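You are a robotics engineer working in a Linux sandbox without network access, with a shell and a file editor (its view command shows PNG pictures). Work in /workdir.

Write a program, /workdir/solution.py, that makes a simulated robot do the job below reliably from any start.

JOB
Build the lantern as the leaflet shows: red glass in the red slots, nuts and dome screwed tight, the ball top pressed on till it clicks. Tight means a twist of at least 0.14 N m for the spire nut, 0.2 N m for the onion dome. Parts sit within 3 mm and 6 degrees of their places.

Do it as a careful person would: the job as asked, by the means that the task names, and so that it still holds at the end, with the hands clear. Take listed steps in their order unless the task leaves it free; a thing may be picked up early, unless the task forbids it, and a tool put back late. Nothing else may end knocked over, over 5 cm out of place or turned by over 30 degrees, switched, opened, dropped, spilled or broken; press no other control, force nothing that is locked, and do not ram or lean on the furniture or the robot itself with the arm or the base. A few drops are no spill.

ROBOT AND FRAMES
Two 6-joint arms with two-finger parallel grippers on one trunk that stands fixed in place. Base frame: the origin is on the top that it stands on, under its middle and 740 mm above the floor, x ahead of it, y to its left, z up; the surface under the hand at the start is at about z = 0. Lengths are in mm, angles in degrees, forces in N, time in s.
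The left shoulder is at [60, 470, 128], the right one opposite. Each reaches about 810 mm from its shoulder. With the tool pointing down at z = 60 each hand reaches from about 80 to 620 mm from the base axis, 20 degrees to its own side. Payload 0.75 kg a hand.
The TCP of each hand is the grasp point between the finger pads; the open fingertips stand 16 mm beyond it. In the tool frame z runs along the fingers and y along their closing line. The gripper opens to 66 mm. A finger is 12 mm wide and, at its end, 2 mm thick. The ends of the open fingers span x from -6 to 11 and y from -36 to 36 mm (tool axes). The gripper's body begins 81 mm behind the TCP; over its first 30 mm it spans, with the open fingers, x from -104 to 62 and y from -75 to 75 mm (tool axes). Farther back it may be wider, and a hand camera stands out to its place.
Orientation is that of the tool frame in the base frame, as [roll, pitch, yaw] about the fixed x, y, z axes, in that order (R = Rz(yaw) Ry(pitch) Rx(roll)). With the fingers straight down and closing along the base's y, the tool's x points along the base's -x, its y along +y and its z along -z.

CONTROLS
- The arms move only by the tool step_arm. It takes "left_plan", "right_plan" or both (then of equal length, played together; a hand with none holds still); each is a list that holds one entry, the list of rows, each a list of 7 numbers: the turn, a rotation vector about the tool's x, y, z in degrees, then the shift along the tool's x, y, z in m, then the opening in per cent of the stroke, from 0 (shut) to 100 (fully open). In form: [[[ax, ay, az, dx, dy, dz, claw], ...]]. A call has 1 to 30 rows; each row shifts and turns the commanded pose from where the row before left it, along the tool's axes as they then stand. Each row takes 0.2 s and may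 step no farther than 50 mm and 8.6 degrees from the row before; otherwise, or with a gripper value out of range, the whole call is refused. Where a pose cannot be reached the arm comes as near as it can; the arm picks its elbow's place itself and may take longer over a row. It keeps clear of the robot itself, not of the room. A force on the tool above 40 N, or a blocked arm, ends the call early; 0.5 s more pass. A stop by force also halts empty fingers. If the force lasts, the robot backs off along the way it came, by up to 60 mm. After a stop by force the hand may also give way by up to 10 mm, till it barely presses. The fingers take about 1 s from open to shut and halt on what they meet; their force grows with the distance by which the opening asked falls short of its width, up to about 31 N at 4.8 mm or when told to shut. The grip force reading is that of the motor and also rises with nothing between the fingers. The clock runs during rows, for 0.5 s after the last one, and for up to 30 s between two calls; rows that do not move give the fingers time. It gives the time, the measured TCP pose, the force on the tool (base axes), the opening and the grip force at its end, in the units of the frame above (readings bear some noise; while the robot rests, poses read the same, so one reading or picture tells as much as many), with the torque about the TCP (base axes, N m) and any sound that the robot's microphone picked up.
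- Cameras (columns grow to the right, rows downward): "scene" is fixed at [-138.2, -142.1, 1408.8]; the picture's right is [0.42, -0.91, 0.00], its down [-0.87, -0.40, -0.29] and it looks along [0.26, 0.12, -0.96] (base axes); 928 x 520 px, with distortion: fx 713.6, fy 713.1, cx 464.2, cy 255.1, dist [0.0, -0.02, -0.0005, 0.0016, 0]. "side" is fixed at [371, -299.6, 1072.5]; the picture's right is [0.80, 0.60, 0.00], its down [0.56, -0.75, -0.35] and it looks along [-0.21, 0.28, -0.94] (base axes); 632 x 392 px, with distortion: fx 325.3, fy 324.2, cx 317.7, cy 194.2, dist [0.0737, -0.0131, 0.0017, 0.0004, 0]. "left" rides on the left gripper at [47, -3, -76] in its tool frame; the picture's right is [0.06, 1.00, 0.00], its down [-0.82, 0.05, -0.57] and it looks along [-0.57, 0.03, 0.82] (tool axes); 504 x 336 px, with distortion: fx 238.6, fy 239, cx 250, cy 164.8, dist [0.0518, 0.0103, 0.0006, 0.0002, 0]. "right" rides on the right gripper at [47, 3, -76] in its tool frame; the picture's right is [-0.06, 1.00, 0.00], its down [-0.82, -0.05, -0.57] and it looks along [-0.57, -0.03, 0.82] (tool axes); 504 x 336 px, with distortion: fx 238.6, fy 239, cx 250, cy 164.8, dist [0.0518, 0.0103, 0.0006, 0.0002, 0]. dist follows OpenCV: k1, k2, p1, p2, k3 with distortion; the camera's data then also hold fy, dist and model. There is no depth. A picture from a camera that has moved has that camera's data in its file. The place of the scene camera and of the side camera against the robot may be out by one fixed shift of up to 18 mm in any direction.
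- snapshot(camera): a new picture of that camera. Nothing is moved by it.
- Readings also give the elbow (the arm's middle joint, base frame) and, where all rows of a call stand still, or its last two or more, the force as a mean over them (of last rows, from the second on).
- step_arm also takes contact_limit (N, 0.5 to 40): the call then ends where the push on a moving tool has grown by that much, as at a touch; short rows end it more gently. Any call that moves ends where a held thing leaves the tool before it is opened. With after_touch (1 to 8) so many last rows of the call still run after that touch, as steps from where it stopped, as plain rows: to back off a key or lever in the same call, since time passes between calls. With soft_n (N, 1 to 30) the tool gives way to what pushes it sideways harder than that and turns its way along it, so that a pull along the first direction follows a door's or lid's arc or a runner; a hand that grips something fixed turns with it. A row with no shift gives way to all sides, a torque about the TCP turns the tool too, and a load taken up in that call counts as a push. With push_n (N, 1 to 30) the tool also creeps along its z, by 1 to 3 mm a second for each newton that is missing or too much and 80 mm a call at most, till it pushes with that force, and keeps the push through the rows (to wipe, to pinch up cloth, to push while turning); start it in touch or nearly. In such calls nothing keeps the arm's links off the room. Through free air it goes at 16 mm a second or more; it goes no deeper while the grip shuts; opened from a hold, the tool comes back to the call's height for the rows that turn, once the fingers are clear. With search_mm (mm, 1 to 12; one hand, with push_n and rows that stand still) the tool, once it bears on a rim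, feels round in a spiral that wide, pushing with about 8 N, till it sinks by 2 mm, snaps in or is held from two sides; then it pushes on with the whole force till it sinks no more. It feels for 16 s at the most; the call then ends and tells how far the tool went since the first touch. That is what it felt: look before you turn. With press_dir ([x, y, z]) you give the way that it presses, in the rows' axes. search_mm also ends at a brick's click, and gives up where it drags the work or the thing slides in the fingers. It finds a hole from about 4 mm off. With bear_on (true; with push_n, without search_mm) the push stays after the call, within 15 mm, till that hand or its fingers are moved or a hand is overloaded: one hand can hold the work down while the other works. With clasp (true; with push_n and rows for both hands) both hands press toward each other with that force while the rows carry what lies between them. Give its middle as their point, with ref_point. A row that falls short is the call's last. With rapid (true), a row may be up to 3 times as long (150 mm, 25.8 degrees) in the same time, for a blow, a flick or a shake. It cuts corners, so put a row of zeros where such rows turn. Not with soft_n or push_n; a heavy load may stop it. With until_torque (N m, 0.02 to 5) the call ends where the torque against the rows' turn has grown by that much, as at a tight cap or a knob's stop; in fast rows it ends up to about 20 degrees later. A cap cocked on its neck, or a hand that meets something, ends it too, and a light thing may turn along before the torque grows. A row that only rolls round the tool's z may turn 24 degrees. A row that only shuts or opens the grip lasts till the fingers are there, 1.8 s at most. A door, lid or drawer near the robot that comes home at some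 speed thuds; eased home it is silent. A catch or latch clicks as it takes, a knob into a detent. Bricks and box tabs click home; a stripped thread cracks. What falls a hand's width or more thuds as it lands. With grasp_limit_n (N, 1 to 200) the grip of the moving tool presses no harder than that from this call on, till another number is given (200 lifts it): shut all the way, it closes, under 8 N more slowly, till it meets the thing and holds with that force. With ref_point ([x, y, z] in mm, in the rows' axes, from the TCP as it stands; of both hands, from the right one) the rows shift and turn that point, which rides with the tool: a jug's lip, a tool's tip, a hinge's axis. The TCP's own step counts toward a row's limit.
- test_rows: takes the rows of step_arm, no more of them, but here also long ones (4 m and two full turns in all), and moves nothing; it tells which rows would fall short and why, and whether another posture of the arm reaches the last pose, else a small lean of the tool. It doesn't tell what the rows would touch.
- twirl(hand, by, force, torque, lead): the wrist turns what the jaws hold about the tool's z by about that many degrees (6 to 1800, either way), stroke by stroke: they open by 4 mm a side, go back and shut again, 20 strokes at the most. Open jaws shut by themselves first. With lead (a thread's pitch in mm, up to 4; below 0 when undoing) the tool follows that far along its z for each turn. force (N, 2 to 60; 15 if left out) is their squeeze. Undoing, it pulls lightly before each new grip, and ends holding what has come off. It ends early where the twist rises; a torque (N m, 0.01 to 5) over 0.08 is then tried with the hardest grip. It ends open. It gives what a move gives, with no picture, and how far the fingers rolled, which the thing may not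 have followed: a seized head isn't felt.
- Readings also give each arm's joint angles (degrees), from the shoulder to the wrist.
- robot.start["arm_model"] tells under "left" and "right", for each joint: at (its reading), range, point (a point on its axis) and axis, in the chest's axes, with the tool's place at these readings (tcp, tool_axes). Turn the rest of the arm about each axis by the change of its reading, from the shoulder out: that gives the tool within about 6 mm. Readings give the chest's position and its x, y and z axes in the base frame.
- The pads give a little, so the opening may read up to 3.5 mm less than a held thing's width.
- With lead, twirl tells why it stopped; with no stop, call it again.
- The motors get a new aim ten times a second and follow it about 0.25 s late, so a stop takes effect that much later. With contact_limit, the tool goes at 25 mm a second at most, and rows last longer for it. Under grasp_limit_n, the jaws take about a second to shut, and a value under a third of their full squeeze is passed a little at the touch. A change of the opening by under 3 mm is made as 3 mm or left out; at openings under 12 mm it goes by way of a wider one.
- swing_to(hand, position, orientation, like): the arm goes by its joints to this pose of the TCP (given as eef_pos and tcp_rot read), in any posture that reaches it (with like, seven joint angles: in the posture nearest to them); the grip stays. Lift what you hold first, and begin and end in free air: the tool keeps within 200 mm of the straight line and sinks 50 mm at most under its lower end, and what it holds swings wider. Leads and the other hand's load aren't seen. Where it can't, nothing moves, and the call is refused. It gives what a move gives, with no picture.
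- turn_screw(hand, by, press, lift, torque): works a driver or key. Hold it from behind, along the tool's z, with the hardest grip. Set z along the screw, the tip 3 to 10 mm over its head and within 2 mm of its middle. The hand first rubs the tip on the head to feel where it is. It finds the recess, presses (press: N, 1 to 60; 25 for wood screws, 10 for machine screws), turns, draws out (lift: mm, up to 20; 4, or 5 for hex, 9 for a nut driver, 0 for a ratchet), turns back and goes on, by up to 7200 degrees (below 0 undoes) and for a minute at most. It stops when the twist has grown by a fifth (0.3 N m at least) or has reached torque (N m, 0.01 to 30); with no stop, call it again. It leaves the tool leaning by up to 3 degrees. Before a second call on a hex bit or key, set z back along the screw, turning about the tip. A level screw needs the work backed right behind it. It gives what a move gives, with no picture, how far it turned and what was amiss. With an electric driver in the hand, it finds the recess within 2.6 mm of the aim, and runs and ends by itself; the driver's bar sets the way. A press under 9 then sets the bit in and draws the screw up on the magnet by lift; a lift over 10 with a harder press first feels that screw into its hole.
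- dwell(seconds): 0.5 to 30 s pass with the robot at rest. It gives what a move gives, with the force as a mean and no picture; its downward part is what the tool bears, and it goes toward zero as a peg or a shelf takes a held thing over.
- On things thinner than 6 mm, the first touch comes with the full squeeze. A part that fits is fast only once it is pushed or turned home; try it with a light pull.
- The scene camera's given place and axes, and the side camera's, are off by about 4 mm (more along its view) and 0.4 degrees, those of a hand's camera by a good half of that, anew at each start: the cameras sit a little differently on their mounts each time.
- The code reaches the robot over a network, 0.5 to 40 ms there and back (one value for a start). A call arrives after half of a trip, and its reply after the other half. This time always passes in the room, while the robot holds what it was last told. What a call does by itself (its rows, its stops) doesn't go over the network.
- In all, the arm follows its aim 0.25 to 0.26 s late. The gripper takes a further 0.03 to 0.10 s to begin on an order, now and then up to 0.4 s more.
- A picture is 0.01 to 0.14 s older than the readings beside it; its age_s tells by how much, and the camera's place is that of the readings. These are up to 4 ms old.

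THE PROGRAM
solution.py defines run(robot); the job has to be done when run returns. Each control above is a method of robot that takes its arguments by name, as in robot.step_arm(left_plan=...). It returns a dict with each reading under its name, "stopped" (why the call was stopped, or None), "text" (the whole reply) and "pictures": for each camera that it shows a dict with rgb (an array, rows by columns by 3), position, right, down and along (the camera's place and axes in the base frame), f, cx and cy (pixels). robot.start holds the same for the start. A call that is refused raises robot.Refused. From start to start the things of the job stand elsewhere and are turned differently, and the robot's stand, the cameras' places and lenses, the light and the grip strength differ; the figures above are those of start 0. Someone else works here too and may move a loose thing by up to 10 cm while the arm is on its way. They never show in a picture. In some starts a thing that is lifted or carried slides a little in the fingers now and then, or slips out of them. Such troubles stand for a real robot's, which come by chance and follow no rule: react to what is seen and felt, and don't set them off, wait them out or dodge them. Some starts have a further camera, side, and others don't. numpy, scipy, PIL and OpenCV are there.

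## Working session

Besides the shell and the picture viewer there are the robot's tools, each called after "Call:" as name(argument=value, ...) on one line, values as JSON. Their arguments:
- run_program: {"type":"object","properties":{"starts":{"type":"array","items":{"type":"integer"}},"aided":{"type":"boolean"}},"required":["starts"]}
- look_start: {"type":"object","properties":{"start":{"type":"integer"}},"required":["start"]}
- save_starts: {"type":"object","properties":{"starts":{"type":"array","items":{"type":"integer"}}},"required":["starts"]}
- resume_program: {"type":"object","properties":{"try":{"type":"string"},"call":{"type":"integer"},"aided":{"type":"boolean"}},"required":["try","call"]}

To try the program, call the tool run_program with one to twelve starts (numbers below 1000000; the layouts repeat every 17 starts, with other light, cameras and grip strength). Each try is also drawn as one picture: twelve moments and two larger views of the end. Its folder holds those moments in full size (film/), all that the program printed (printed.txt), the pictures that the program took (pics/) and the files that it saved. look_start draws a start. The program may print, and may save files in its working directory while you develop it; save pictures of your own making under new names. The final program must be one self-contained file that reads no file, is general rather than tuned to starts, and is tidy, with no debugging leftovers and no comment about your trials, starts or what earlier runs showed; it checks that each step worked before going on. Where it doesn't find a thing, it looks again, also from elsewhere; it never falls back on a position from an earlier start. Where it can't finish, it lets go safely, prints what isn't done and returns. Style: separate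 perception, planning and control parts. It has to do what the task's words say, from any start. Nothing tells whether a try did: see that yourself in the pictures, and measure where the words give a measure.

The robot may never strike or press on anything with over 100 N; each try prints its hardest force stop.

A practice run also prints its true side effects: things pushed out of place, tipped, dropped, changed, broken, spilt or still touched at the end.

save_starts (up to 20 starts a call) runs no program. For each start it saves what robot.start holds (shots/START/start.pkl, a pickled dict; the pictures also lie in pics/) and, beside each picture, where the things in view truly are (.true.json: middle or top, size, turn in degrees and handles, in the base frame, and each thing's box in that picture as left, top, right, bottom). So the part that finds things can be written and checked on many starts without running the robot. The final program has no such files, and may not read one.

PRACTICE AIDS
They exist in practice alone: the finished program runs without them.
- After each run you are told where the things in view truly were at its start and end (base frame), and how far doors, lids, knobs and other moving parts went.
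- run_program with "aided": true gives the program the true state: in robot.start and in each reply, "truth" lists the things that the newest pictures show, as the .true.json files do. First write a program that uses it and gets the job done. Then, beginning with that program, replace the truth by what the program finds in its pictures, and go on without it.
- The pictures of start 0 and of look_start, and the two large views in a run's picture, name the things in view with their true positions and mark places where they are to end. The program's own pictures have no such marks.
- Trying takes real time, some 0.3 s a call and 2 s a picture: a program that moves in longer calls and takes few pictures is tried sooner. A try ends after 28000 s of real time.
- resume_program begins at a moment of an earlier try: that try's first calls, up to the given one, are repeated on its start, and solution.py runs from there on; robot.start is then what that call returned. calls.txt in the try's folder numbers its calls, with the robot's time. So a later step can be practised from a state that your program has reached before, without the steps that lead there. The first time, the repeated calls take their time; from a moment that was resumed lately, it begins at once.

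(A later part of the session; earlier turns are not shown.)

View /tmp/a.png

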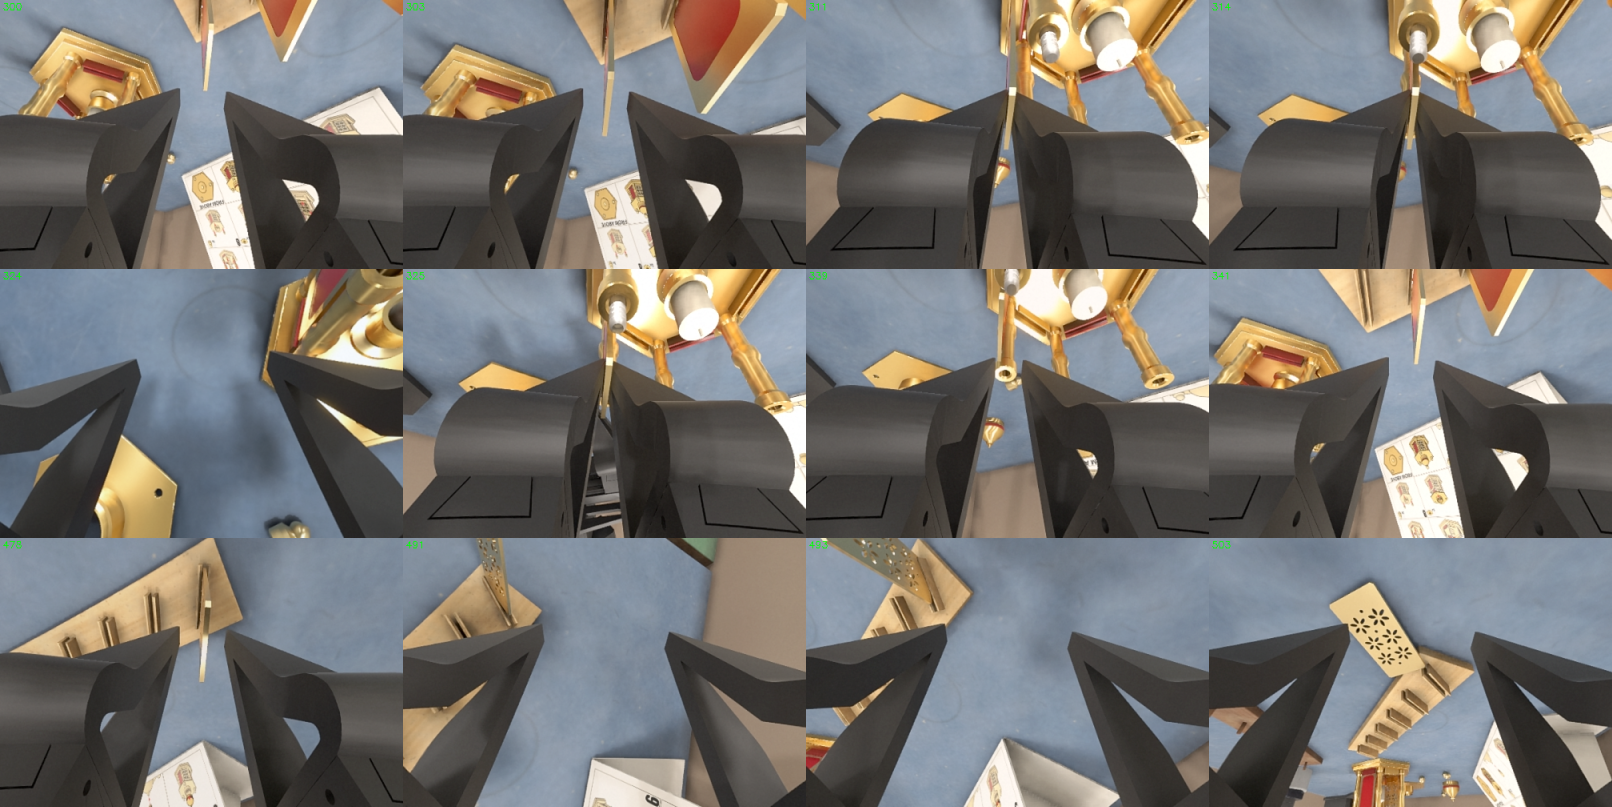

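```bash
cd /workdir; wc -l src/*.py; cat src/a_geometry.py src/b_parts.py
```

```text
   255 src/a_geometry.py
   100 src/b_parts.py
   192 src/c_tracker.py
   248 src/d_world.py
   189 src/e_search.py
   296 src/f_planner.py
   206 src/g_control.py
   254 src/h_lookout.py
   209 src/i_handling.py
   118 src/j_fastening.py
   203 src/z_job.py
  2270 total
"""Builds the candle lantern with two arms and their hand cameras.

Lengths are in mm and angles in degrees. A pose is a 4 x 4 matrix; a twist is a shift (3)
followed by a rotation vector (3).
"""
import copy
import itertools
from functools import cached_property, lru_cache

import cv2
import numpy as np
from scipy.spatial import ConvexHull, cKDTree
from scipy.spatial.transform import Rotation

RAD = np.pi / 180


# ======================================================================================
# Geometry
# ======================================================================================

def pose(shift=(0, 0, 0), rotation=None):
    T = np.eye(4)
    T[:3, 3] = shift
    if rotation is not None:
        T[:3, :3] = rotation
    return T


def turn(axis, angle):
    """The pose that turns about the axis 0 (x), 1 (y) or 2 (z)."""
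    T = np.eye(4)
    i, j = (axis + 1) % 3, (axis + 2) % 3
    T[i, i] = T[j, j] = np.cos(angle * RAD)
    T[j, i] = np.sin(angle * RAD)
    T[i, j] = -T[j, i]
    return T


def planar(x, y, yaw=0.0, z=0.0):
    return pose((x, y, z)) @ turn(2, yaw)


def inverse(T):
    return pose(-T[:3, :3].T @ T[:3, 3], T[:3, :3].T)


def carry(T, points):
    return np.asarray(points, float) @ T[:3, :3].T + T[:3, 3]


def from_twist(twist):
    return pose(twist[:3], cv2.Rodrigues(np.asarray(twist[3:], float) * RAD)[0])


def to_twist(T):
    return np.r_[T[:3, 3], Rotation.from_matrix(T[:3, :3]).as_rotvec(degrees=True)]


def adjoint(T):
    """The matrix that takes a twist about the frame T to the same twist about the frame that T is given in."""
    A = np.kron(np.eye(2), T[:3, :3])
    A[:3, 3:] = np.cross(T[:3, 3], T[:3, :3].T).T * RAD
    return A


def unit(v):
    return v / (np.linalg.norm(v, axis=-1, keepdims=True) + 1e-12)


def heading(v):
    return np.arctan2(v[1], v[0]) / RAD


def wrap(angle, period=360.0):
    return (angle + period / 2) % period - period / 2


def angle_between(a, b):
    return np.arccos(np.clip(unit(a) @ unit(b), -1, 1)) / RAD


def polar(radius, angle, z=0.0):
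    return np.array([radius * np.cos(angle * RAD), radius * np.sin(angle * RAD), z])


def lifted(T, height):
    return pose((0, 0, height)) @ T


class Block:
    """A convex solid with flat faces, given by its corners."""

    def __init__(self, corners, weight=1.0):
        self.corners = np.asarray(corners, float)
        self.weight = weight
        hull = ConvexHull(self.corners)
        self.planes = np.unique(hull.equations.round(5), axis=0)
        self.triangles = self.corners[hull.simplices]
        self.edges = []
        for face, neighbours in enumerate(hull.neighbors):
            for k, other in enumerate(neighbours):
                n1, n2 = hull.equations[face, :3], hull.equations[other, :3]
                if other > face and n1 @ n2 < 0.99:
                    a, b = self.corners[np.delete(hull.simplices[face], k)]
                    self.edges.append((a, b, n1, n2))

    def moved(self, T):
        return Block(carry(T, self.corners), self.weight)

    def surface(self, spacing):
        points = []
        for a, b, c in self.triangles:
            steps = np.linspace(0, 1, 2 + int(np.linalg.norm([b - a, c - b, a - c], axis=1).max() / spacing))
            u, v = np.meshgrid(steps, steps)
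            points.append(a + np.outer(u[u + v < 1.001], b - a) + np.outer(v[u + v < 1.001], c - a))
        return np.vstack(points)

    def edge_samples(self, eye, pitch):
        """Rows of point, tangent, outward direction and outline flag, for the edges seen from the eye."""
        rows = []
        for a, b, n1, n2 in self.edges:
            front1, front2 = n1 @ (eye - a) > 0, n2 @ (eye - a) > 0
            if front1 or front2:
                rows.append(line_samples(a, b, n1 + n2, front1 != front2, eye, pitch))
        return rows


class Lathe:
    """A turned solid about an upright axis; the profile (radius, z) runs up the outside."""

    def __init__(self, profile, at=(0, 0, 0), weight=1.0):
        self.profile = np.asarray(profile, float)
        self.at = np.asarray(at, float)
        self.weight = weight
        step = np.diff(self.profile, axis=0)
        self.normals = unit(np.c_[step[:, 1], -step[:, 0]])
        self.cones = np.array([[*self.at[:2], a[1] + self.at[2], b[1] + self.at[2], a[0], (b[0] - a[0]) / (b[1] - a[1])]
                               for a, b in zip(self.profile, self.profile[1:]) if b[1] > a[1]])

    def moved(self, T):
        return Lathe(self.profile, carry(T, self.at), self.weight)

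    def surface(self, spacing):
        rings = [ring for a, b in zip(self.profile, self.profile[1:])
                 for ring in np.linspace(a, b, 2 + int(np.linalg.norm(b - a) / spacing))]
        return self.at + [polar(r, angle, z) for r, z in rings
                          for angle in np.linspace(0, 360, 5 + int(2 * np.pi * r / spacing))]

    def edge_samples(self, eye, pitch):
        rows = []
        for x, y, z0, z1, r0, slope in self.cones:
            away = eye[:2] - (x, y)
            cosine = (r0 + slope * (eye[2] - z0)) / (np.hypot(*away) + 1e-9)
            for side in (-1, 1) if abs(cosine) < 1 else ():
                out = polar(1, heading(away) + side * np.arccos(cosine) / RAD)
                a, b = (x, y, z0) + r0 * out, (x, y, z1) + (r0 + slope * (z1 - z0)) * out
                rows.append(line_samples(a, b, out - (0, 0, slope), True, eye, pitch))
        for (r, z), n1, n2 in zip(self.profile[1:], self.normals, self.normals[1:]):
            centre = self.at + (0, 0, z)
            count = max(8, int(2 * np.pi * r / (pitch * np.linalg.norm(eye - centre))))
            angles = np.arange(count) * 2 * np.pi / count
            out = np.c_[np.cos(angles), np.sin(angles), np.zeros(count)]
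            points = centre + r * out
            normals = [n[0] * out + (0, 0, n[1]) for n in (n1, n2)]
            front1, front2 = [np.sum(n * (eye - points), axis=1) > 0 for n in normals]
            outline = front1 != front2
            tangents = np.c_[-out[:, 1], out[:, 0], out[:, 2]]
            rows.append(np.c_[points, tangents, normals[0] + normals[1], outline][outline | (front1 & (n1 @ n2 < 0.75))])
        return rows


def line_samples(a, b, outward, outline, eye, pitch):
    count = int(np.linalg.norm(unit(a - eye) - unit(b - eye)) / pitch + 0.6)
    points = a + (b - a) * ((np.arange(count) + 0.5) / max(count, 1))[:, None]
    return np.c_[points, np.tile([*unit(b - a), *outward, outline], (count, 1))]


def box(xs, ys, zs, weight=1.0):
    return Block(list(itertools.product(xs, ys, zs)), weight)


def hexagon(radius, zs, weight=1.0):
    return Block([polar(radius, 60 * k, z) for k in range(6) for z in zs], weight)


class Shape:
    """A rigid set of solids."""

    def __init__(self, solids):
        self.solids = list(solids)
        blocks = [s.planes for s in self.solids if isinstance(s, Block)]
        self.planes = np.vstack(blocks + [np.zeros((0, 4))])
        self.first_plane = np.cumsum([0] + [len(b) for b in blocks])[:-1]
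        self.cones = np.vstack([s.cones for s in self.solids if isinstance(s, Lathe)] + [np.zeros((0, 6))])
        corners = [s.corners for s in self.solids if isinstance(s, Block)]
        corners += [[(x + r, y + r, z1), (x - r, y - r, z0)]
                    for x, y, z0, z1, r0, k in self.cones for r in [max(r0, r0 + k * (z1 - z0))]]
        low, high = np.vstack(corners).min(axis=0), np.vstack(corners).max(axis=0)
        self.low, self.high = low, high
        self.centre, self.radius = (low + high) / 2, np.linalg.norm(high - low) / 2

    @cached_property
    def cloud(self):
        """Points spread over the surface."""
        spacing = np.clip((self.radius / 60) ** 2, 3, 20)
        points = np.vstack([solid.surface(spacing) for solid in self.solids])
        return points[np.unique((points / spacing).round(), axis=0, return_index=True)[1]]

    def contains(self, points):
        inside = np.zeros(len(points), bool)
        if len(self.planes):
            depths = points @ self.planes[:, :3].T + self.planes[:, 3]
            inside |= (np.maximum.reduceat(depths, self.first_plane, axis=1) <= 0).any(axis=1)
        for x, y, z0, z1, r0, slope in self.cones:
            z = points[:, 2]
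            inside |= (z >= z0) & (z <= z1) & (np.hypot(points[:, 0] - x, points[:, 1] - y) <= r0 + slope * (z - z0))
        return inside

    def hit(self, eye, ends, reach=1.0, shrink=0.0):
        """Which of the rays from the eye through the ends meet a solid within reach times their length."""
        result, rays = np.zeros(len(ends), bool), ends - eye + 1e-9
        lengths, to_centre = np.sqrt(np.einsum("ij,ij->i", rays, rays)), self.centre - eye
        along = np.clip(rays @ to_centre / lengths, 0, reach * lengths)
        gaps = to_centre @ to_centre - along * (2 * rays @ to_centre / lengths - along)
        near = np.flatnonzero(gaps < (self.radius - min(shrink, 0)) ** 2)
        for first in range(0, len(near), 1000):
            result[near[first:first + 1000]] = self.meets(eye, rays[near[first:first + 1000]], reach, shrink)
        return result

    def meets(self, eye, d, reach, shrink):
        met = np.zeros(len(d), bool)
        if len(self.planes):
            rate = d @ self.planes[:, :3].T
            t = -(self.planes[:, :3] @ eye + self.planes[:, 3] + shrink) / rate
            enter = np.maximum.reduceat(np.where(rate < 0, t, 0), self.first_plane, axis=1)
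            leave = np.minimum.reduceat(np.where(rate > 0, t, reach), self.first_plane, axis=1)
            met |= (np.maximum(enter, 0) < np.minimum(leave, reach)).any(axis=1)
        if len(self.cones):
            x, y, z0, z1, r0, slope = self.cones.T
            dx, dy, dz = d.T[:, :, None]
            ta, tb = (z0 + shrink / 4 - eye[2]) / dz, (z1 - shrink / 4 - eye[2]) / dz
            enter, leave = np.maximum(np.minimum(ta, tb), 0), np.minimum(np.maximum(ta, tb), reach)
            ox, oy, r = eye[0] - x, eye[1] - y, r0 - shrink + slope * (eye[2] - z0)
            a = dx * dx + dy * dy - (slope * dz) ** 2
            b = ox * dx + oy * dy - r * slope * dz
            c = ox * ox + oy * oy - r * r
            nearest = np.clip(-b / np.maximum(a, 1e-9), enter, np.maximum(enter, leave))
            met |= ((enter < leave) & ((a * nearest + 2 * b) * nearest + c < 0)).any(axis=1)
        return met

    def edge_samples(self, eye, pitch):
        rows = [np.c_[r, np.full(len(r), s.weight)] for s in self.solids if s.weight for r in s.edge_samples(eye, pitch)]
        return np.vstack(rows + [np.zeros((0, 11))])


# ======================================================================================
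# The kit and the gripper
# ======================================================================================

PLATE_TOP, SLOT_TOP, COLUMN_TOP, ROOF_TOP = 16.0, 26.0, 112.0, 116.0
LONG_ROD, SHORT_ROD = 125.6, 91.4
DRUM_TOP, DOME_SEAT, NECK_TOP = 20.4, 23.0, 29.4
SHOULDER, SPIKE_TOP = 47.8, 55.6
ROD_CIRCLE = 62.25
SLOT_CIRCLE = ROD_CIRCLE * np.cos(30 * RAD)
RACK_TOP, RACK_PITCH, PEG = 12.0, 50.0, 20.0
FULL_OPENING = 66.0


class Kind:
    """A kind of thing.

    grip: the height on its axis at which the pads cross it, its width there, and how far the fingertips go beyond.
    period: the turn about its axis after which it looks the same; 0 for a round thing.
    lying: the height of its axis when it lies on its side.
    """

    def __init__(self, name, solids, period=0, grip=(0, 0, 0), lying=None):
        self.name, self.shape, self.period, self.lying = name, Shape(solids), period, lying
        self.grip_height, self.width, self.beyond = grip
        self.opening, self.is_long = min(self.width + 22, FULL_OPENING), self.grip_height > 60


def rod_place(k, z=0.0):
    """The place of a rod on the base; the even ones are long."""
    return turn(2, 60 * k) @ pose((ROD_CIRCLE, 0, z))


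def slot_place(k):
    return turn(2, 60 * k + 30) @ planar(SLOT_CIRCLE, 0, 90, PLATE_TOP)


def rack_place(k, yaw=0.0):
    return planar(RACK_PITCH * (k - 2.5), 0, yaw, RACK_TOP)


def slot_walls(T, gap):
    return [box((-20, 20), (side * gap, side * 4), (0, SLOT_TOP - PLATE_TOP), 0.6).moved(T) for side in (-1, 1)]


def base_solids():
    solids = [hexagon(85.6, (0, 8.5)), hexagon(80, (8.5, PLATE_TOP)),
              Lathe([(0, 16), (4.3, 16), (4.3, 21), (0, 21)], weight=0.2)]
    for k in range(6):
        top = SHORT_ROD if k % 2 else LONG_ROD
        solids.append(Lathe([(0, 16), (2.65, 16), (2.65, top - 0.7), (2, top), (0, top)]).moved(rod_place(k)))
        solids += slot_walls(slot_place(k), 2.4)
    return solids


def roof_solids():
    holes = [Lathe([(3.51, 3.99), (3.51, 4), (3.5, 4), (3.5, 0)]).moved(rod_place(k)) for k in (0, 2, 4)]
    return [hexagon(80.2, (0, 4)), Lathe([(0, 4), (27.8, 4), (27.8, DRUM_TOP), (0, DRUM_TOP)]),
            Lathe([(25.3, DRUM_TOP), (25.3, NECK_TOP), (0, NECK_TOP)], weight=0),
            Lathe([(23.11, NECK_TOP - 0.01), (23.11, NECK_TOP), (23.1, NECK_TOP), (23.1, 0)])] + holes


BASE = Kind("base", base_solids(), 120)
LEAFLET = Kind("leaflet", [Block([(x, y, z) for x, z in ((-85, 0), (85, 0), (70, 270)) for y in (-210, 210)]),
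                           box((-85, 110), (-212, 212), (0, 4))], 360)
COLUMN_RACK = Kind("column rack", [box((-150, 150), (-26, 26), (0, RACK_TOP))]
                   + [Lathe([(0, 0), (2.4, 0), (2.4, PEG), (0, PEG)], weight=0).moved(rack_place(k)) for k in range(6)], 180)
PANEL_RACK = Kind("panel rack", [box((-151, 151), (-34.5, 34.5), (0, RACK_TOP))]
                  + [wall for k in range(6) for wall in slot_walls(rack_place(k, 60), 2.9)], 180)
SOCKET = Kind("socket", [Lathe([(0, 0), (18, 0), (18, 2.8), (15.4, 7.6), (15.4, 27.5), (12.4, 27.5), (12.4, 12)])],
              grip=(23, 30.6, 6))
CANDLE = Kind("candle", [Lathe([(0, 0), (10.9, 0), (10.9, 48), (0, 48)])], grip=(39, 22, 7), lying=10.9)
COLUMN = Kind("column", [Lathe([(0, 0), (8, 0), (8, 5.4), (6, 7.4), (6, 42.5), (8, 49), (6, 55.5), (6, 86), (8, 88),
                                (8, 96), (4.4, 96), (3.1, 94.5), (3.1, 86)])], grip=(91, 16, 7), lying=8)
PANEL = Kind("panel", [Block([(side * x, y, z) for side in (-1, 1) for y in (-1.2, 1.2)
                              for x, z in ((20.3, 0), (22.3, 2), (22.3, 92), (20.3, 94))])], 180, grip=(83, 2.4, 9))
ROOF = Kind("roof", roof_solids(), 120, grip=(13, 56.4, 7))
NUT = Kind("nut", [Lathe([(0, 0), (9.5, 0), (9.5, 12), (4.3, 15.6), (5.8, 17.6), (6.55, 20.4), (5.7, 23.3), (0.5, 27),
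                          (0, 27)])], grip=(8, 19, 5), lying=9.5)
DOME = Kind("dome", [Lathe([(0, 0), (29.3, 0), (29.3, 8.6), (29.9, 14), (28.7, 20.1), (25.1, 27), (17.3, 34), (10.1, 40.8),
                            (7, SHOULDER), (2.1, SHOULDER), (2.1, SPIKE_TOP), (0, SPIKE_TOP)])], grip=(12, 59, 8))
BALL = Kind("ball", [Lathe([(0, 0), (6.8, 0)] + [(10 * np.cos(a * RAD), 12 + 10 * np.sin(a * RAD))
                                                 for a in range(-45, 91, 15)])], grip=(12, 20, 7))

FINGERTIP, PAD_MIDDLE = 16.0, 3.0


def finger_solids(side):
    """One finger with the gripper shut, in the tool frame."""
    blade = [(x, y, FINGERTIP) for x in (-2, 8) for y in (0, 2)] + [(x, y, -50) for x in (-23, 20) for y in (3, 36)]
    knuckle = itertools.product((-23, 32), (2, 30), (-81, -52))
    return [Block(np.array(list(points)) * (1, side, 1), weight) for points, weight in ((blade, 1), (knuckle, 0))]


FINGERS = {side: Shape(finger_solids(side)) for side in (-1, 1)}
HAND_BODY = Shape([box((-25, 35), (-75, 75), (-111, -81)), box((30, 63), (-22, 22), (-111, -70)),
                   box((-109, -25), (-23, 23), (-130, -94)), box((-40, 45), (-38, 38), (-220, -104))])
POLE = Shape([Lathe([(0, 0), (54, 0), (54, 50), (32, 70), (32, 600), (0, 600)])])
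ARM_FOOT = Shape([Lathe([(0, 0), (108, 0), (108, 22), (70, 24), (70, 170), (0, 170)])])
```

```bash
cd /workdir; cat src/c_tracker.py src/d_world.py
```

```text
# ======================================================================================
# Perception: fitting shapes to pictures
# ======================================================================================

class Picture:
    """A camera picture with its lens model, its table mask and its edge maps."""

    def __init__(self, data):
        self.rgb = np.asarray(data["rgb"], np.uint8)
        self.height, self.width = self.rgb.shape[:2]
        self.focal = np.array([data["f"], data.get("fy", data["f"])])
        self.middle = np.array([data["cx"], data["cy"]])
        self.dist = np.array(data.get("dist", [0] * 5), float)
        blueness, _, light = self.colours()
        level = max(np.median(blueness[blueness > 0.06]), 0.09) if np.any(blueness > 0.06) else 0.15
        self.table = np.clip((blueness / level - 0.25) / 0.45, 0, 1).astype(np.float32)
        table_light = np.median(light[self.table > 0.7]) if np.any(self.table > 0.7) else 80
        self.robot = (self.table < 0.5) & (blueness > -0.06) & (light < 0.8 * table_light)

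    def colours(self):
        """Maps of how blue, how red and how light the picture is."""
        red, green, blue = np.moveaxis(cv2.GaussianBlur(self.rgb.astype(np.float32), (0, 0), 0.8), 2, 0)
        total = red + green + blue + 20
        return (blue - red) / total, (red - 2 * green + blue) / total, total / 3

    @lru_cache(maxsize=3)
    def gradient(self):
        smooth = cv2.GaussianBlur(self.rgb.astype(np.float32), (0, 0), 0.6)
        return np.dstack([cv2.Scharr(smooth, -1, 1, 0), cv2.Scharr(smooth, -1, 0, 1)]) / 32

    def project(self, points):
        x, y = (points[:, :2] / np.maximum(points[:, 2:], 1)).T
        k1, k2, p1, p2, _ = self.dist
        r2 = x * x + y * y
        scale = 1 + np.minimum(r2, 3) * (k1 + k2 * np.minimum(r2, 3))
        return np.c_[x * scale + 2 * p1 * x * y + p2 * (r2 + 2 * x * x),
                     y * scale + 2 * p2 * x * y + p1 * (r2 + 2 * y * y)] * self.focal + self.middle

    def rays(self, pixels):
        """The directions of the pixels, with a depth of 1."""
        pixels = np.asarray(pixels, float).reshape(-1, 2)
        rays = np.c_[(pixels - self.middle) / self.focal, np.ones(len(pixels))]
        for _ in range(6):
            rays[:, :2] += 0.85 * (pixels - self.project(rays)) / self.focal
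        return rays

    def inside(self, pixels, margin=3):
        return np.all((pixels >= margin) & (pixels <= (self.width - 1 - margin, self.height - 1 - margin)), axis=-1)

    @lru_cache(maxsize=8)
    def edge_map(self, blur=0.0):
        """Per pixel: the edge strength with its doubled direction (2), and the table mask's slope (2)."""
        if blur:
            return cv2.GaussianBlur(self.edge_map(), (0, 0), blur) * np.float32(np.hypot(1, blur))
        gx, gy = self.gradient()[..., :3], self.gradient()[..., 3:]
        a, b = np.einsum("ijk,ijk->ij", gx - gy, gx + gy), 2 * np.einsum("ijk,ijk->ij", gx, gy)
        strength = np.sqrt(np.hypot(a, b)) + 1e-3
        gain = 1 / (strength * (strength + 14))
        return np.dstack([a * gain, b * gain, cv2.Scharr(self.table, -1, 1, 0) / 16, cv2.Scharr(self.table, -1, 0, 1) / 16])


def sample(image, pixels):
    """Bilinear values of an image at a 2-D array of pixels."""
    pixels = pixels.astype(np.float32)
    return cv2.remap(image, pixels[..., 0], pixels[..., 1], cv2.INTER_LINEAR)


def covered(others, ends, reach=1.0, shrink=0.0):
    """Which rays from the camera to the ends meet one of the (shape, pose in the camera) pairs."""
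    result = np.zeros(len(ends), bool)
    for shape, T in others:
        back = inverse(T)
        result |= shape.hit(back[:3, 3], carry(back, ends), reach, shrink)
    return result


class Outline:
    """The visible edge points of a shape at a pose in the camera, and how they move with a twist of it."""

    def __init__(self, picture, shape, T, others, spacing=3.0):
        self.picture = picture
        eye = inverse(T)[:3, 3]
        rows = shape.edge_samples(eye, spacing / picture.focal[0])
        points = carry(T, rows[:, :3])
        keep = (points[:, 2] > 20) & picture.inside(picture.project(points))
        rows, points = rows[keep], points[keep]
        keep = ~shape.hit(eye, rows[:, :3], 0.997, 0.25) & ~covered(others, points, 0.99, -0.6)
        rows, points = rows[keep], points[keep]
        self.local, self.weight = rows[:, :3], rows[:, 10]
        self.pixels = picture.project(points)
        along = unit(picture.project(points + 0.1 * rows[:, 3:6] @ T[:3, :3].T) - self.pixels)
        out = picture.project(points + 0.1 * rows[:, 6:9] @ T[:3, :3].T) - self.pixels
        normals = along[:, ::-1] * (1, -1)
        self.normals = normals * np.where(np.sum(normals * out, axis=1) < 0, -1, 1)[:, None]
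        beside = picture.rays(self.pixels + 2.5 * self.normals)
        self.on_table = (rows[:, 9] > 0) & ~covered([(shape, T)] + others, beside, 2000)
        self.motion = np.stack([(picture.project(carry(T @ from_twist(step), self.local)) - self.pixels) / 0.01
                                for step in 0.01 * np.eye(6)], axis=2)

    def scores(self, twists, blur):
        """How well the edge points lie on edges of the picture after each of the twists."""
        pick = slice(None, None, max(1, len(self.local) // 250))
        pixels = self.pixels[pick] + np.tensordot(twists, self.motion[pick], (1, 2))
        nx, ny = self.normals[pick].T
        table = 1.5 * self.on_table[pick]
        wanted = np.c_[nx * nx - ny * ny, 2 * nx * ny, nx * table, ny * table] * self.weight[pick, None]
        found = sample(self.picture.edge_map(blur), pixels)
        return found.reshape(len(twists), -1) @ wanted.ravel().astype(np.float32) / self.weight[pick].sum()

    def candidates(self, reach=4.0, step=0.5):
        """For each point, the offsets along its normal at which the picture has an edge, and their strengths."""
        offsets = np.arange(-reach - step, reach + 1.5 * step, step)
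        along = self.normals[:, None, ::-1] * (1, -1)
        pixels = self.pixels[:, None] + offsets[None, :, None] * self.normals[:, None]
        gradient = sum(sample(self.picture.gradient(), pixels + k * along) for k in (-1, 0, 1)) / 3
        across, lengthwise = [np.linalg.norm(gradient[..., :3] * d[..., :1] + gradient[..., 3:] * d[..., 1:], axis=2)
                              for d in (self.normals[:, None], along)]
        left, middle, right = across[:, :-2], across[:, 1:-1], across[:, 2:]
        peak = (middle >= left) & (middle > right)
        places = offsets[1:-1] + step * np.clip((left - right) / (2 * (left + right - 2 * middle) - 1e-6), -0.5, 0.5)
        strength = np.maximum(middle - lengthwise[:, 1:-1] - 2, 0)
        strength = strength / (strength + 10)
        outer, inner = [sample(self.picture.table, pixels[:, 1:-1] + k * self.normals[:, None]) for k in (2, -1.5)]
        strength *= np.where(self.on_table[:, None], 0.35 + 1.3 * np.clip(outer - inner, 0, 1), 1)
        return places, strength * peak


class Fit:
    """A shape's pose in the camera, the information that the picture gave on it, and how well it matches."""

    def __init__(self, T, information, match, count, cost):
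        self.T, self.information, self.match, self.count, self.cost = T, information, match, count, cost


def rough_twists(outline, covariance, rng, keep=3):
    """The twists, drawn from the covariance and then bred, that bring the outline best onto edges."""
    root = np.linalg.cholesky(covariance)
    spread = np.sqrt(np.mean(np.sum((outline.motion @ root) ** 2, axis=(1, 2))))
    blur = next(b for b in (1.0, 2.0, 4.0) if spread < 3 * b or b == 4.0)
    draws, step = 1.3 * rng.standard_normal((2000 if spread > 2 else 300, 6)), 0.45
    draws[0] = 0
    while True:
        for _ in range(2):
            merit = outline.scores(draws @ root.T, blur) - 0.004 * np.sum(draws ** 2, axis=1)
            best = draws[np.argsort(-merit)[:25]]
            draws = np.vstack([best, np.repeat(best, 20, axis=0) + step * rng.standard_normal((500, 6))])
            step *= 0.7
        if blur == 1.0:
            break
        blur /= 2
    chosen = []
    for twist in best @ root.T:
        if all(np.abs(outline.motion @ (twist - other)).mean() > 0.8 for other in chosen):
            chosen.append(twist)
    return chosen[:keep]


def refine(picture, shape, expected, covariance, others, twist):
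    """Pulls the outline onto the nearest edges, starting at expected @ twist."""
    stiffness = np.linalg.inv(covariance)
    for widths in ((2.0, 1.5, 1.2, 1.0), (1.0, 0.8, 0.7, 0.7)):
        outline = Outline(picture, shape, expected @ from_twist(twist), others)
        count = len(outline.local)
        if count < 8:
            return None
        places, strengths = outline.candidates()
        slopes = np.einsum("ni,nij->nj", outline.normals, outline.motion)
        trust = outline.weight * min(1.0, (30 / count) ** 0.7) / 0.5 ** 2
        change = np.zeros(6)
        for width in widths:
            shares = strengths * np.exp(-0.5 * ((places - (slopes @ change)[:, None]) / width) ** 2)
            support = shares.sum(axis=1)
            targets = np.sum(shares * places, axis=1) / (support + 1e-9)
            weights = trust * support / (support + 0.2)
            information = slopes.T @ (slopes * weights[:, None])
            change = np.linalg.solve(information + stiffness, slopes.T @ (weights * targets) - stiffness @ twist)
        twist = to_twist(from_twist(twist) @ from_twist(change))
    match = np.average(np.minimum(shares.max(axis=1) / 0.5, 1), weights=outline.weight)
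    return Fit(expected @ from_twist(twist), information, match, count, twist @ stiffness @ twist)


def locate(picture, shape, expected, covariance, others):
    """Fits a shape near its expected pose in the camera; the covariance is that of a twist in its own axes."""
    covariance = covariance + 1e-4 * np.eye(6)
    outline = Outline(picture, shape, expected, others)
    if len(outline.local) < 8:
        return None
    starts = rough_twists(outline, covariance, np.random.default_rng(0))
    fits = [refine(picture, shape, expected, covariance, others, twist) for twist in starts]
    return max((f for f in fits if f), key=lambda f: f.match - 0.003 * f.cost, default=None)


# ======================================================================================
# Perception: the estimate of the arms' errors and of where the things are
# ======================================================================================

class Kinematics:
    """One arm. Its joints: heading, upper arm and forearm from upright, forearm roll, wrist bend, hand roll."""

    def __init__(self, start, side):
        model = start["arm_model"][side]
        shoulder, elbow, wrist = np.array(model["point"], float)[[1, 3, 5]]
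        self.shoulder = shoulder + start["chest position"]
        self.upper, self.fore = np.linalg.norm(elbow - shoulder), np.linalg.norm(wrist - elbow)
        self.hand = np.linalg.norm(model["tcp"] - wrist)

    def frames(self, q):
        """The poses of the elbow, the wrist and the tool."""
        elbow = pose(self.shoulder) @ turn(2, q[0]) @ turn(1, q[1]) @ pose((0, 0, self.upper)) @ turn(1, q[2])
        wrist = elbow @ pose((0, 0, self.fore)) @ turn(2, q[3]) @ turn(1, q[4])
        return elbow, wrist, wrist @ turn(2, q[5]) @ pose((0, 0, self.hand))

    def elbow_back(self, q):
        """The corner of the upper arm, which stands out behind the elbow."""
        return carry(pose(self.shoulder) @ turn(2, q[0]) @ turn(1, q[1]), (-59, 0, self.upper - 12))

    def forward(self, q):
        return self.frames(q)[2]

    def joints(self, T):
        """The joints for a tool pose, elbow up; None where it is out of reach."""
        d = T[:3, 3] - self.hand * T[:3, 2] - self.shoulder
        length, a, b = np.linalg.norm(d), self.upper, self.fore
        if not abs(a - b) + 1 < length < a + b:
            return None
        slope = np.arctan2(np.hypot(d[0], d[1]), d[2]) / RAD
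        upper = slope - np.arccos((a * a + length ** 2 - b * b) / (2 * a * length)) / RAD
        fore = slope + np.arccos((b * b + length ** 2 - a * a) / (2 * b * length)) / RAD
        M = (turn(2, heading(d)) @ turn(1, fore))[:3, :3].T @ T[:3, :3]
        return np.array([heading(d), upper, fore - upper, heading(M[:2, 2]),
                         np.arccos(np.clip(M[2, 2], -1, 1)) / RAD, heading((-M[2, 0], M[2, 1]))])

    @staticmethod
    def sag(q):
        """Numbers that grow with the weight on the shoulder, the elbow and the wrist."""
        upper, fore, hand = np.sin(np.cumsum(q[[1, 2, 4]]) * RAD)
        return np.array([0.7 * upper + 0.4 * fore + 0.1 * hand, 0.4 * fore + 0.1 * hand, 0.1 * hand])


class Thing:
    """A part, or a hand's camera. Its pose in its parent (a Thing, a Hand or None) is rest @ twist."""

    def __init__(self, kind, index):
        self.kind, self.index = kind, index
        self.parent, self.rest, self.place = None, np.eye(4), None
        self.lost, self.fitted = kind is not None, False


class Hand:
    """What is known of one hand: its readings, and where its errors lie in the state.

    The errors are the joints' offsets, their sag under weight, and what is left over in the present posture.
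    """

    OFFSETS, SAGS, LEFT_OVER = (0.6, 0.8, 0.8, 1.2, 1.5, 3.0), (0.4, 0.5, 1.5), (0.04, 0.05, 0.05, 0.08, 0.08, 0.08)

    def __init__(self, start, side, index):
        self.side, self.index = side, index
        self.kinematics = Kinematics(start, side)
        self.camera, self.lost = None, False
        self.read(start)

    def read(self, reply):
        rotation = Rotation.from_euler("xyz", reply[self.side + "_tcp_rot"], degrees=True).as_matrix()
        self.reading = pose(reply[self.side + "_eef_pos"], rotation)
        self.q = self.kinematics.joints(self.reading)
        self.width = reply[self.side + "_gripper_width"]


class View:
    """A hand's picture, with the joints and the openings of both hands at the time."""

    def __init__(self, hands, hand, data):
        self.hand, self.picture = hand, Picture(data)
        self.widths, self.joints = {h: h.width for h in hands}, {h: h.q for h in hands}
        self.joints[hand] = hand.kinematics.joints(camera_pose(data) @ inverse(hand.camera.rest))


def camera_pose(data):
    return pose(data["position"], Rotation.from_matrix(np.array([data["right"], data["down"], data["along"]]).T).as_matrix())


class World:
    """A Kalman filter over the joints' errors, the cameras' mounts and the poses of the things."""

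    VIEW_NOISE = np.array([0.2, 0.2, 0.3, 0.07, 0.07, 0.07])

    def __init__(self, start):
        self.x, self.P = np.zeros(0), np.zeros((0, 0))
        self.things, self.hands = [], {}
        self.far_wall, self.right_wall = 680.0, -570.0
        for side in ("left", "right"):
            hand = self.hands[side] = Hand(start, side, self.grow(Hand.OFFSETS + Hand.SAGS + Hand.LEFT_OVER))
            axes = Rotation.from_matrix(np.array(start["arm_model"][side]["tool_axes"]).T).as_matrix()
            hand.camera = Thing(None, self.grow([1.6, 1.8, 3, 0.2, 0.2, 0.2]))
            hand.camera.parent = hand
            hand.camera.rest = inverse(pose(hand.reading[:3, 3], axes)) @ camera_pose(start["pictures"][side])
        self.fixtures = [(POLE, np.eye(4))] + [(ARM_FOOT, planar(*h.kinematics.shoulder[:2])) for h in self.hands.values()]

    def copy(self):
        """A world to try out further things in."""
        trial = copy.copy(self)
        trial.x, trial.P, trial.things = self.x.copy(), self.P.copy(), list(self.things)
        return trial

    def grow(self, sigmas):
        n = len(self.x)
        self.x = np.r_[self.x, np.zeros(len(sigmas))]
        self.P = np.pad(self.P, (0, len(sigmas)))
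        self.P[n:, n:] = np.diag(np.square(sigmas))
        return np.arange(n, len(self.x))

    def add(self, kind):
        """A thing whose place is not known yet."""
        self.things.append(Thing(kind, self.grow(np.zeros(6))))
        return self.things[-1]

    def present(self, without=()):
        """The things whose places are known."""
        return [t for t in self.things if t not in without and not any(node.lost for node in lineage(t))]

    def children(self, parent):
        return [t for t in self.things if t.parent is parent and not t.lost]

    def assembly(self, thing):
        """The shape of a thing together with all that stands on it."""
        children = self.children(thing)
        if not children:
            return thing.kind.shape
        return Shape(thing.kind.shape.solids + [s.moved(t.rest) for t in children for s in t.kind.shape.solids])

    def put(self, thing, parent, rest, sigmas):
        """Gives a thing a new parent and pose in it, and forgets what was known of its old one."""
        thing.parent, thing.rest, thing.place, thing.lost = parent, rest, None, False
        self.x[thing.index] = self.P[thing.index] = self.P[:, thing.index] = 0
        self.loosen(thing, sigmas)

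    def change_posture(self, hand):
        """Forgets those errors of an arm that held only where it was."""
        index = hand.index[-6:]
        self.x[index] = self.P[index] = self.P[:, index] = 0
        self.P[index, index] = np.square(Hand.LEFT_OVER)

    def lose(self, thing):
        """Notes that a thing is no longer where it was; tells where that was."""
        T = self.pose(thing)
        self.put(thing, None, T, np.zeros(6))
        thing.lost = True
        return carry(T, thing.kind.shape.centre)

    def loosen(self, thing, sigmas):
        """Allows for a thing having moved by about this twist."""
        sigmas = np.asarray(sigmas, float)
        self.P[np.ix_(thing.index, thing.index)] += np.diag(sigmas ** 2) if sigmas.ndim == 1 else sigmas

    def joint_errors(self, hand, q, x=None):
        errors = (self.x if x is None else x)[hand.index]
        sag = errors[6:9] * hand.kinematics.sag(q)
        return errors[:6] + (0, sag[0], sag[1], 0, sag[2], 0) + errors[9:]

    def pose(self, node, view=None, x=None):
        """The true pose of a thing or a tool, now or at the time of a view."""
        x = self.x if x is None else x
        if node is None:
            return np.eye(4)
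        if isinstance(node, Hand):
            q = view.joints[node] if view else node.q
            return node.kinematics.forward(q + self.joint_errors(node, q, x))
        return self.pose(node.parent, view, x) @ node.rest @ from_twist(x[node.index])

    def relative(self, thing, frame, view=None, x=None):
        return inverse(self.pose(frame, view, x)) @ self.pose(thing, view, x)

    def slopes(self, thing, frame, view=None):
        """How a thing's pose in a frame twists with the state."""
        back = inverse(self.relative(thing, frame, view))
        H = np.zeros((6, len(self.x)))
        for node in lineage(thing) ^ lineage(frame):
            for i in node.index:
                x = self.x.copy()
                x[i] += 0.01
                H[:, i] = to_twist(back @ self.relative(thing, frame, view, x)) / 0.01
        return H

    def spread(self, thing, frame, point=(0, 0, 0)):
        """The standard error of a point of a thing as seen from a frame, in mm."""
        H = self.slopes(thing, frame)
        H = H[:3] + np.cross(H[3:].T * RAD, point).T
        return np.sqrt(np.linalg.eigvalsh(H @ self.P @ H.T).max())

    def solids(self, view=None, without=(), but=None):
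        """Pairs of shape and pose for the robot's fixed parts, all things, and the hands but one."""
        pairs = self.fixtures + [(t.kind.shape, self.pose(t, view)) for t in self.present(without)]
        for hand in self.hands.values():
            if hand is not but:
                pairs += self.fingers(hand, view) + [(HAND_BODY, self.pose(hand, view))]
        return pairs

    def fingers(self, hand, view=None):
        width = view.widths[hand] if view else hand.width
        return [(shape, self.pose(hand, view) @ pose((0, side * width / 2, 0))) for side, shape in FINGERS.items()]

    def in_view(self, view, without=()):
        """Pairs of shape and pose in the camera, for all that a view may show."""
        back = inverse(self.pose(view.hand.camera, view))
        return [(shape, back @ T) for shape, T in self.fingers(view.hand, view) + self.solids(view, without, view.hand)]

    def shows(self, view, thing):
        """Whether a good part of a thing's edges should be seen in a view."""
        T = self.relative(thing, view.hand.camera, view)
        return len(Outline(view.picture, thing.kind.shape, T, self.in_view(view, [thing])).local) > 80

    def fit(self, view, thing, spread=0.0):
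        """Fits a thing to a view; spread is the covariance of a move that it may have made."""
        H = self.slopes(thing, view.hand.camera, view)
        covariance = H @ self.P @ H.T + np.diag(self.VIEW_NOISE ** 2) + spread
        return locate(view.picture, thing.kind.shape, self.relative(thing, view.hand.camera, view), covariance,
                      self.in_view(view, [thing]))

    def absorb(self, view, thing, fit):
        """Updates the state with a fit."""
        H = self.slopes(thing, view.hand.camera, view)
        noise = np.diag(self.VIEW_NOISE ** 2)
        prior = H @ self.P @ H.T + noise + 1e-4 * np.eye(6)
        stiffness = np.linalg.inv(prior)
        gain = self.P @ H.T @ stiffness
        self.x = self.x + gain @ to_twist(inverse(self.relative(thing, view.hand.camera, view)) @ fit.T)
        self.P = self.P - gain @ (prior - np.linalg.inv(stiffness + fit.information)) @ gain.T
        self.P = (self.P + self.P.T) / 2


def lineage(node):
    return set() if node is None else {node} | lineage(getattr(node, "parent", None))


def level_spread(T, shift, yaw, height=0.3, lean=0.2):
    """The covariance of a thing at T that may lie elsewhere on a level surface."""
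    R = np.kron(np.eye(2), T[:3, :3])
    return R.T @ np.diag(np.square([shift, shift, height, lean, lean, yaw])) @ R
```

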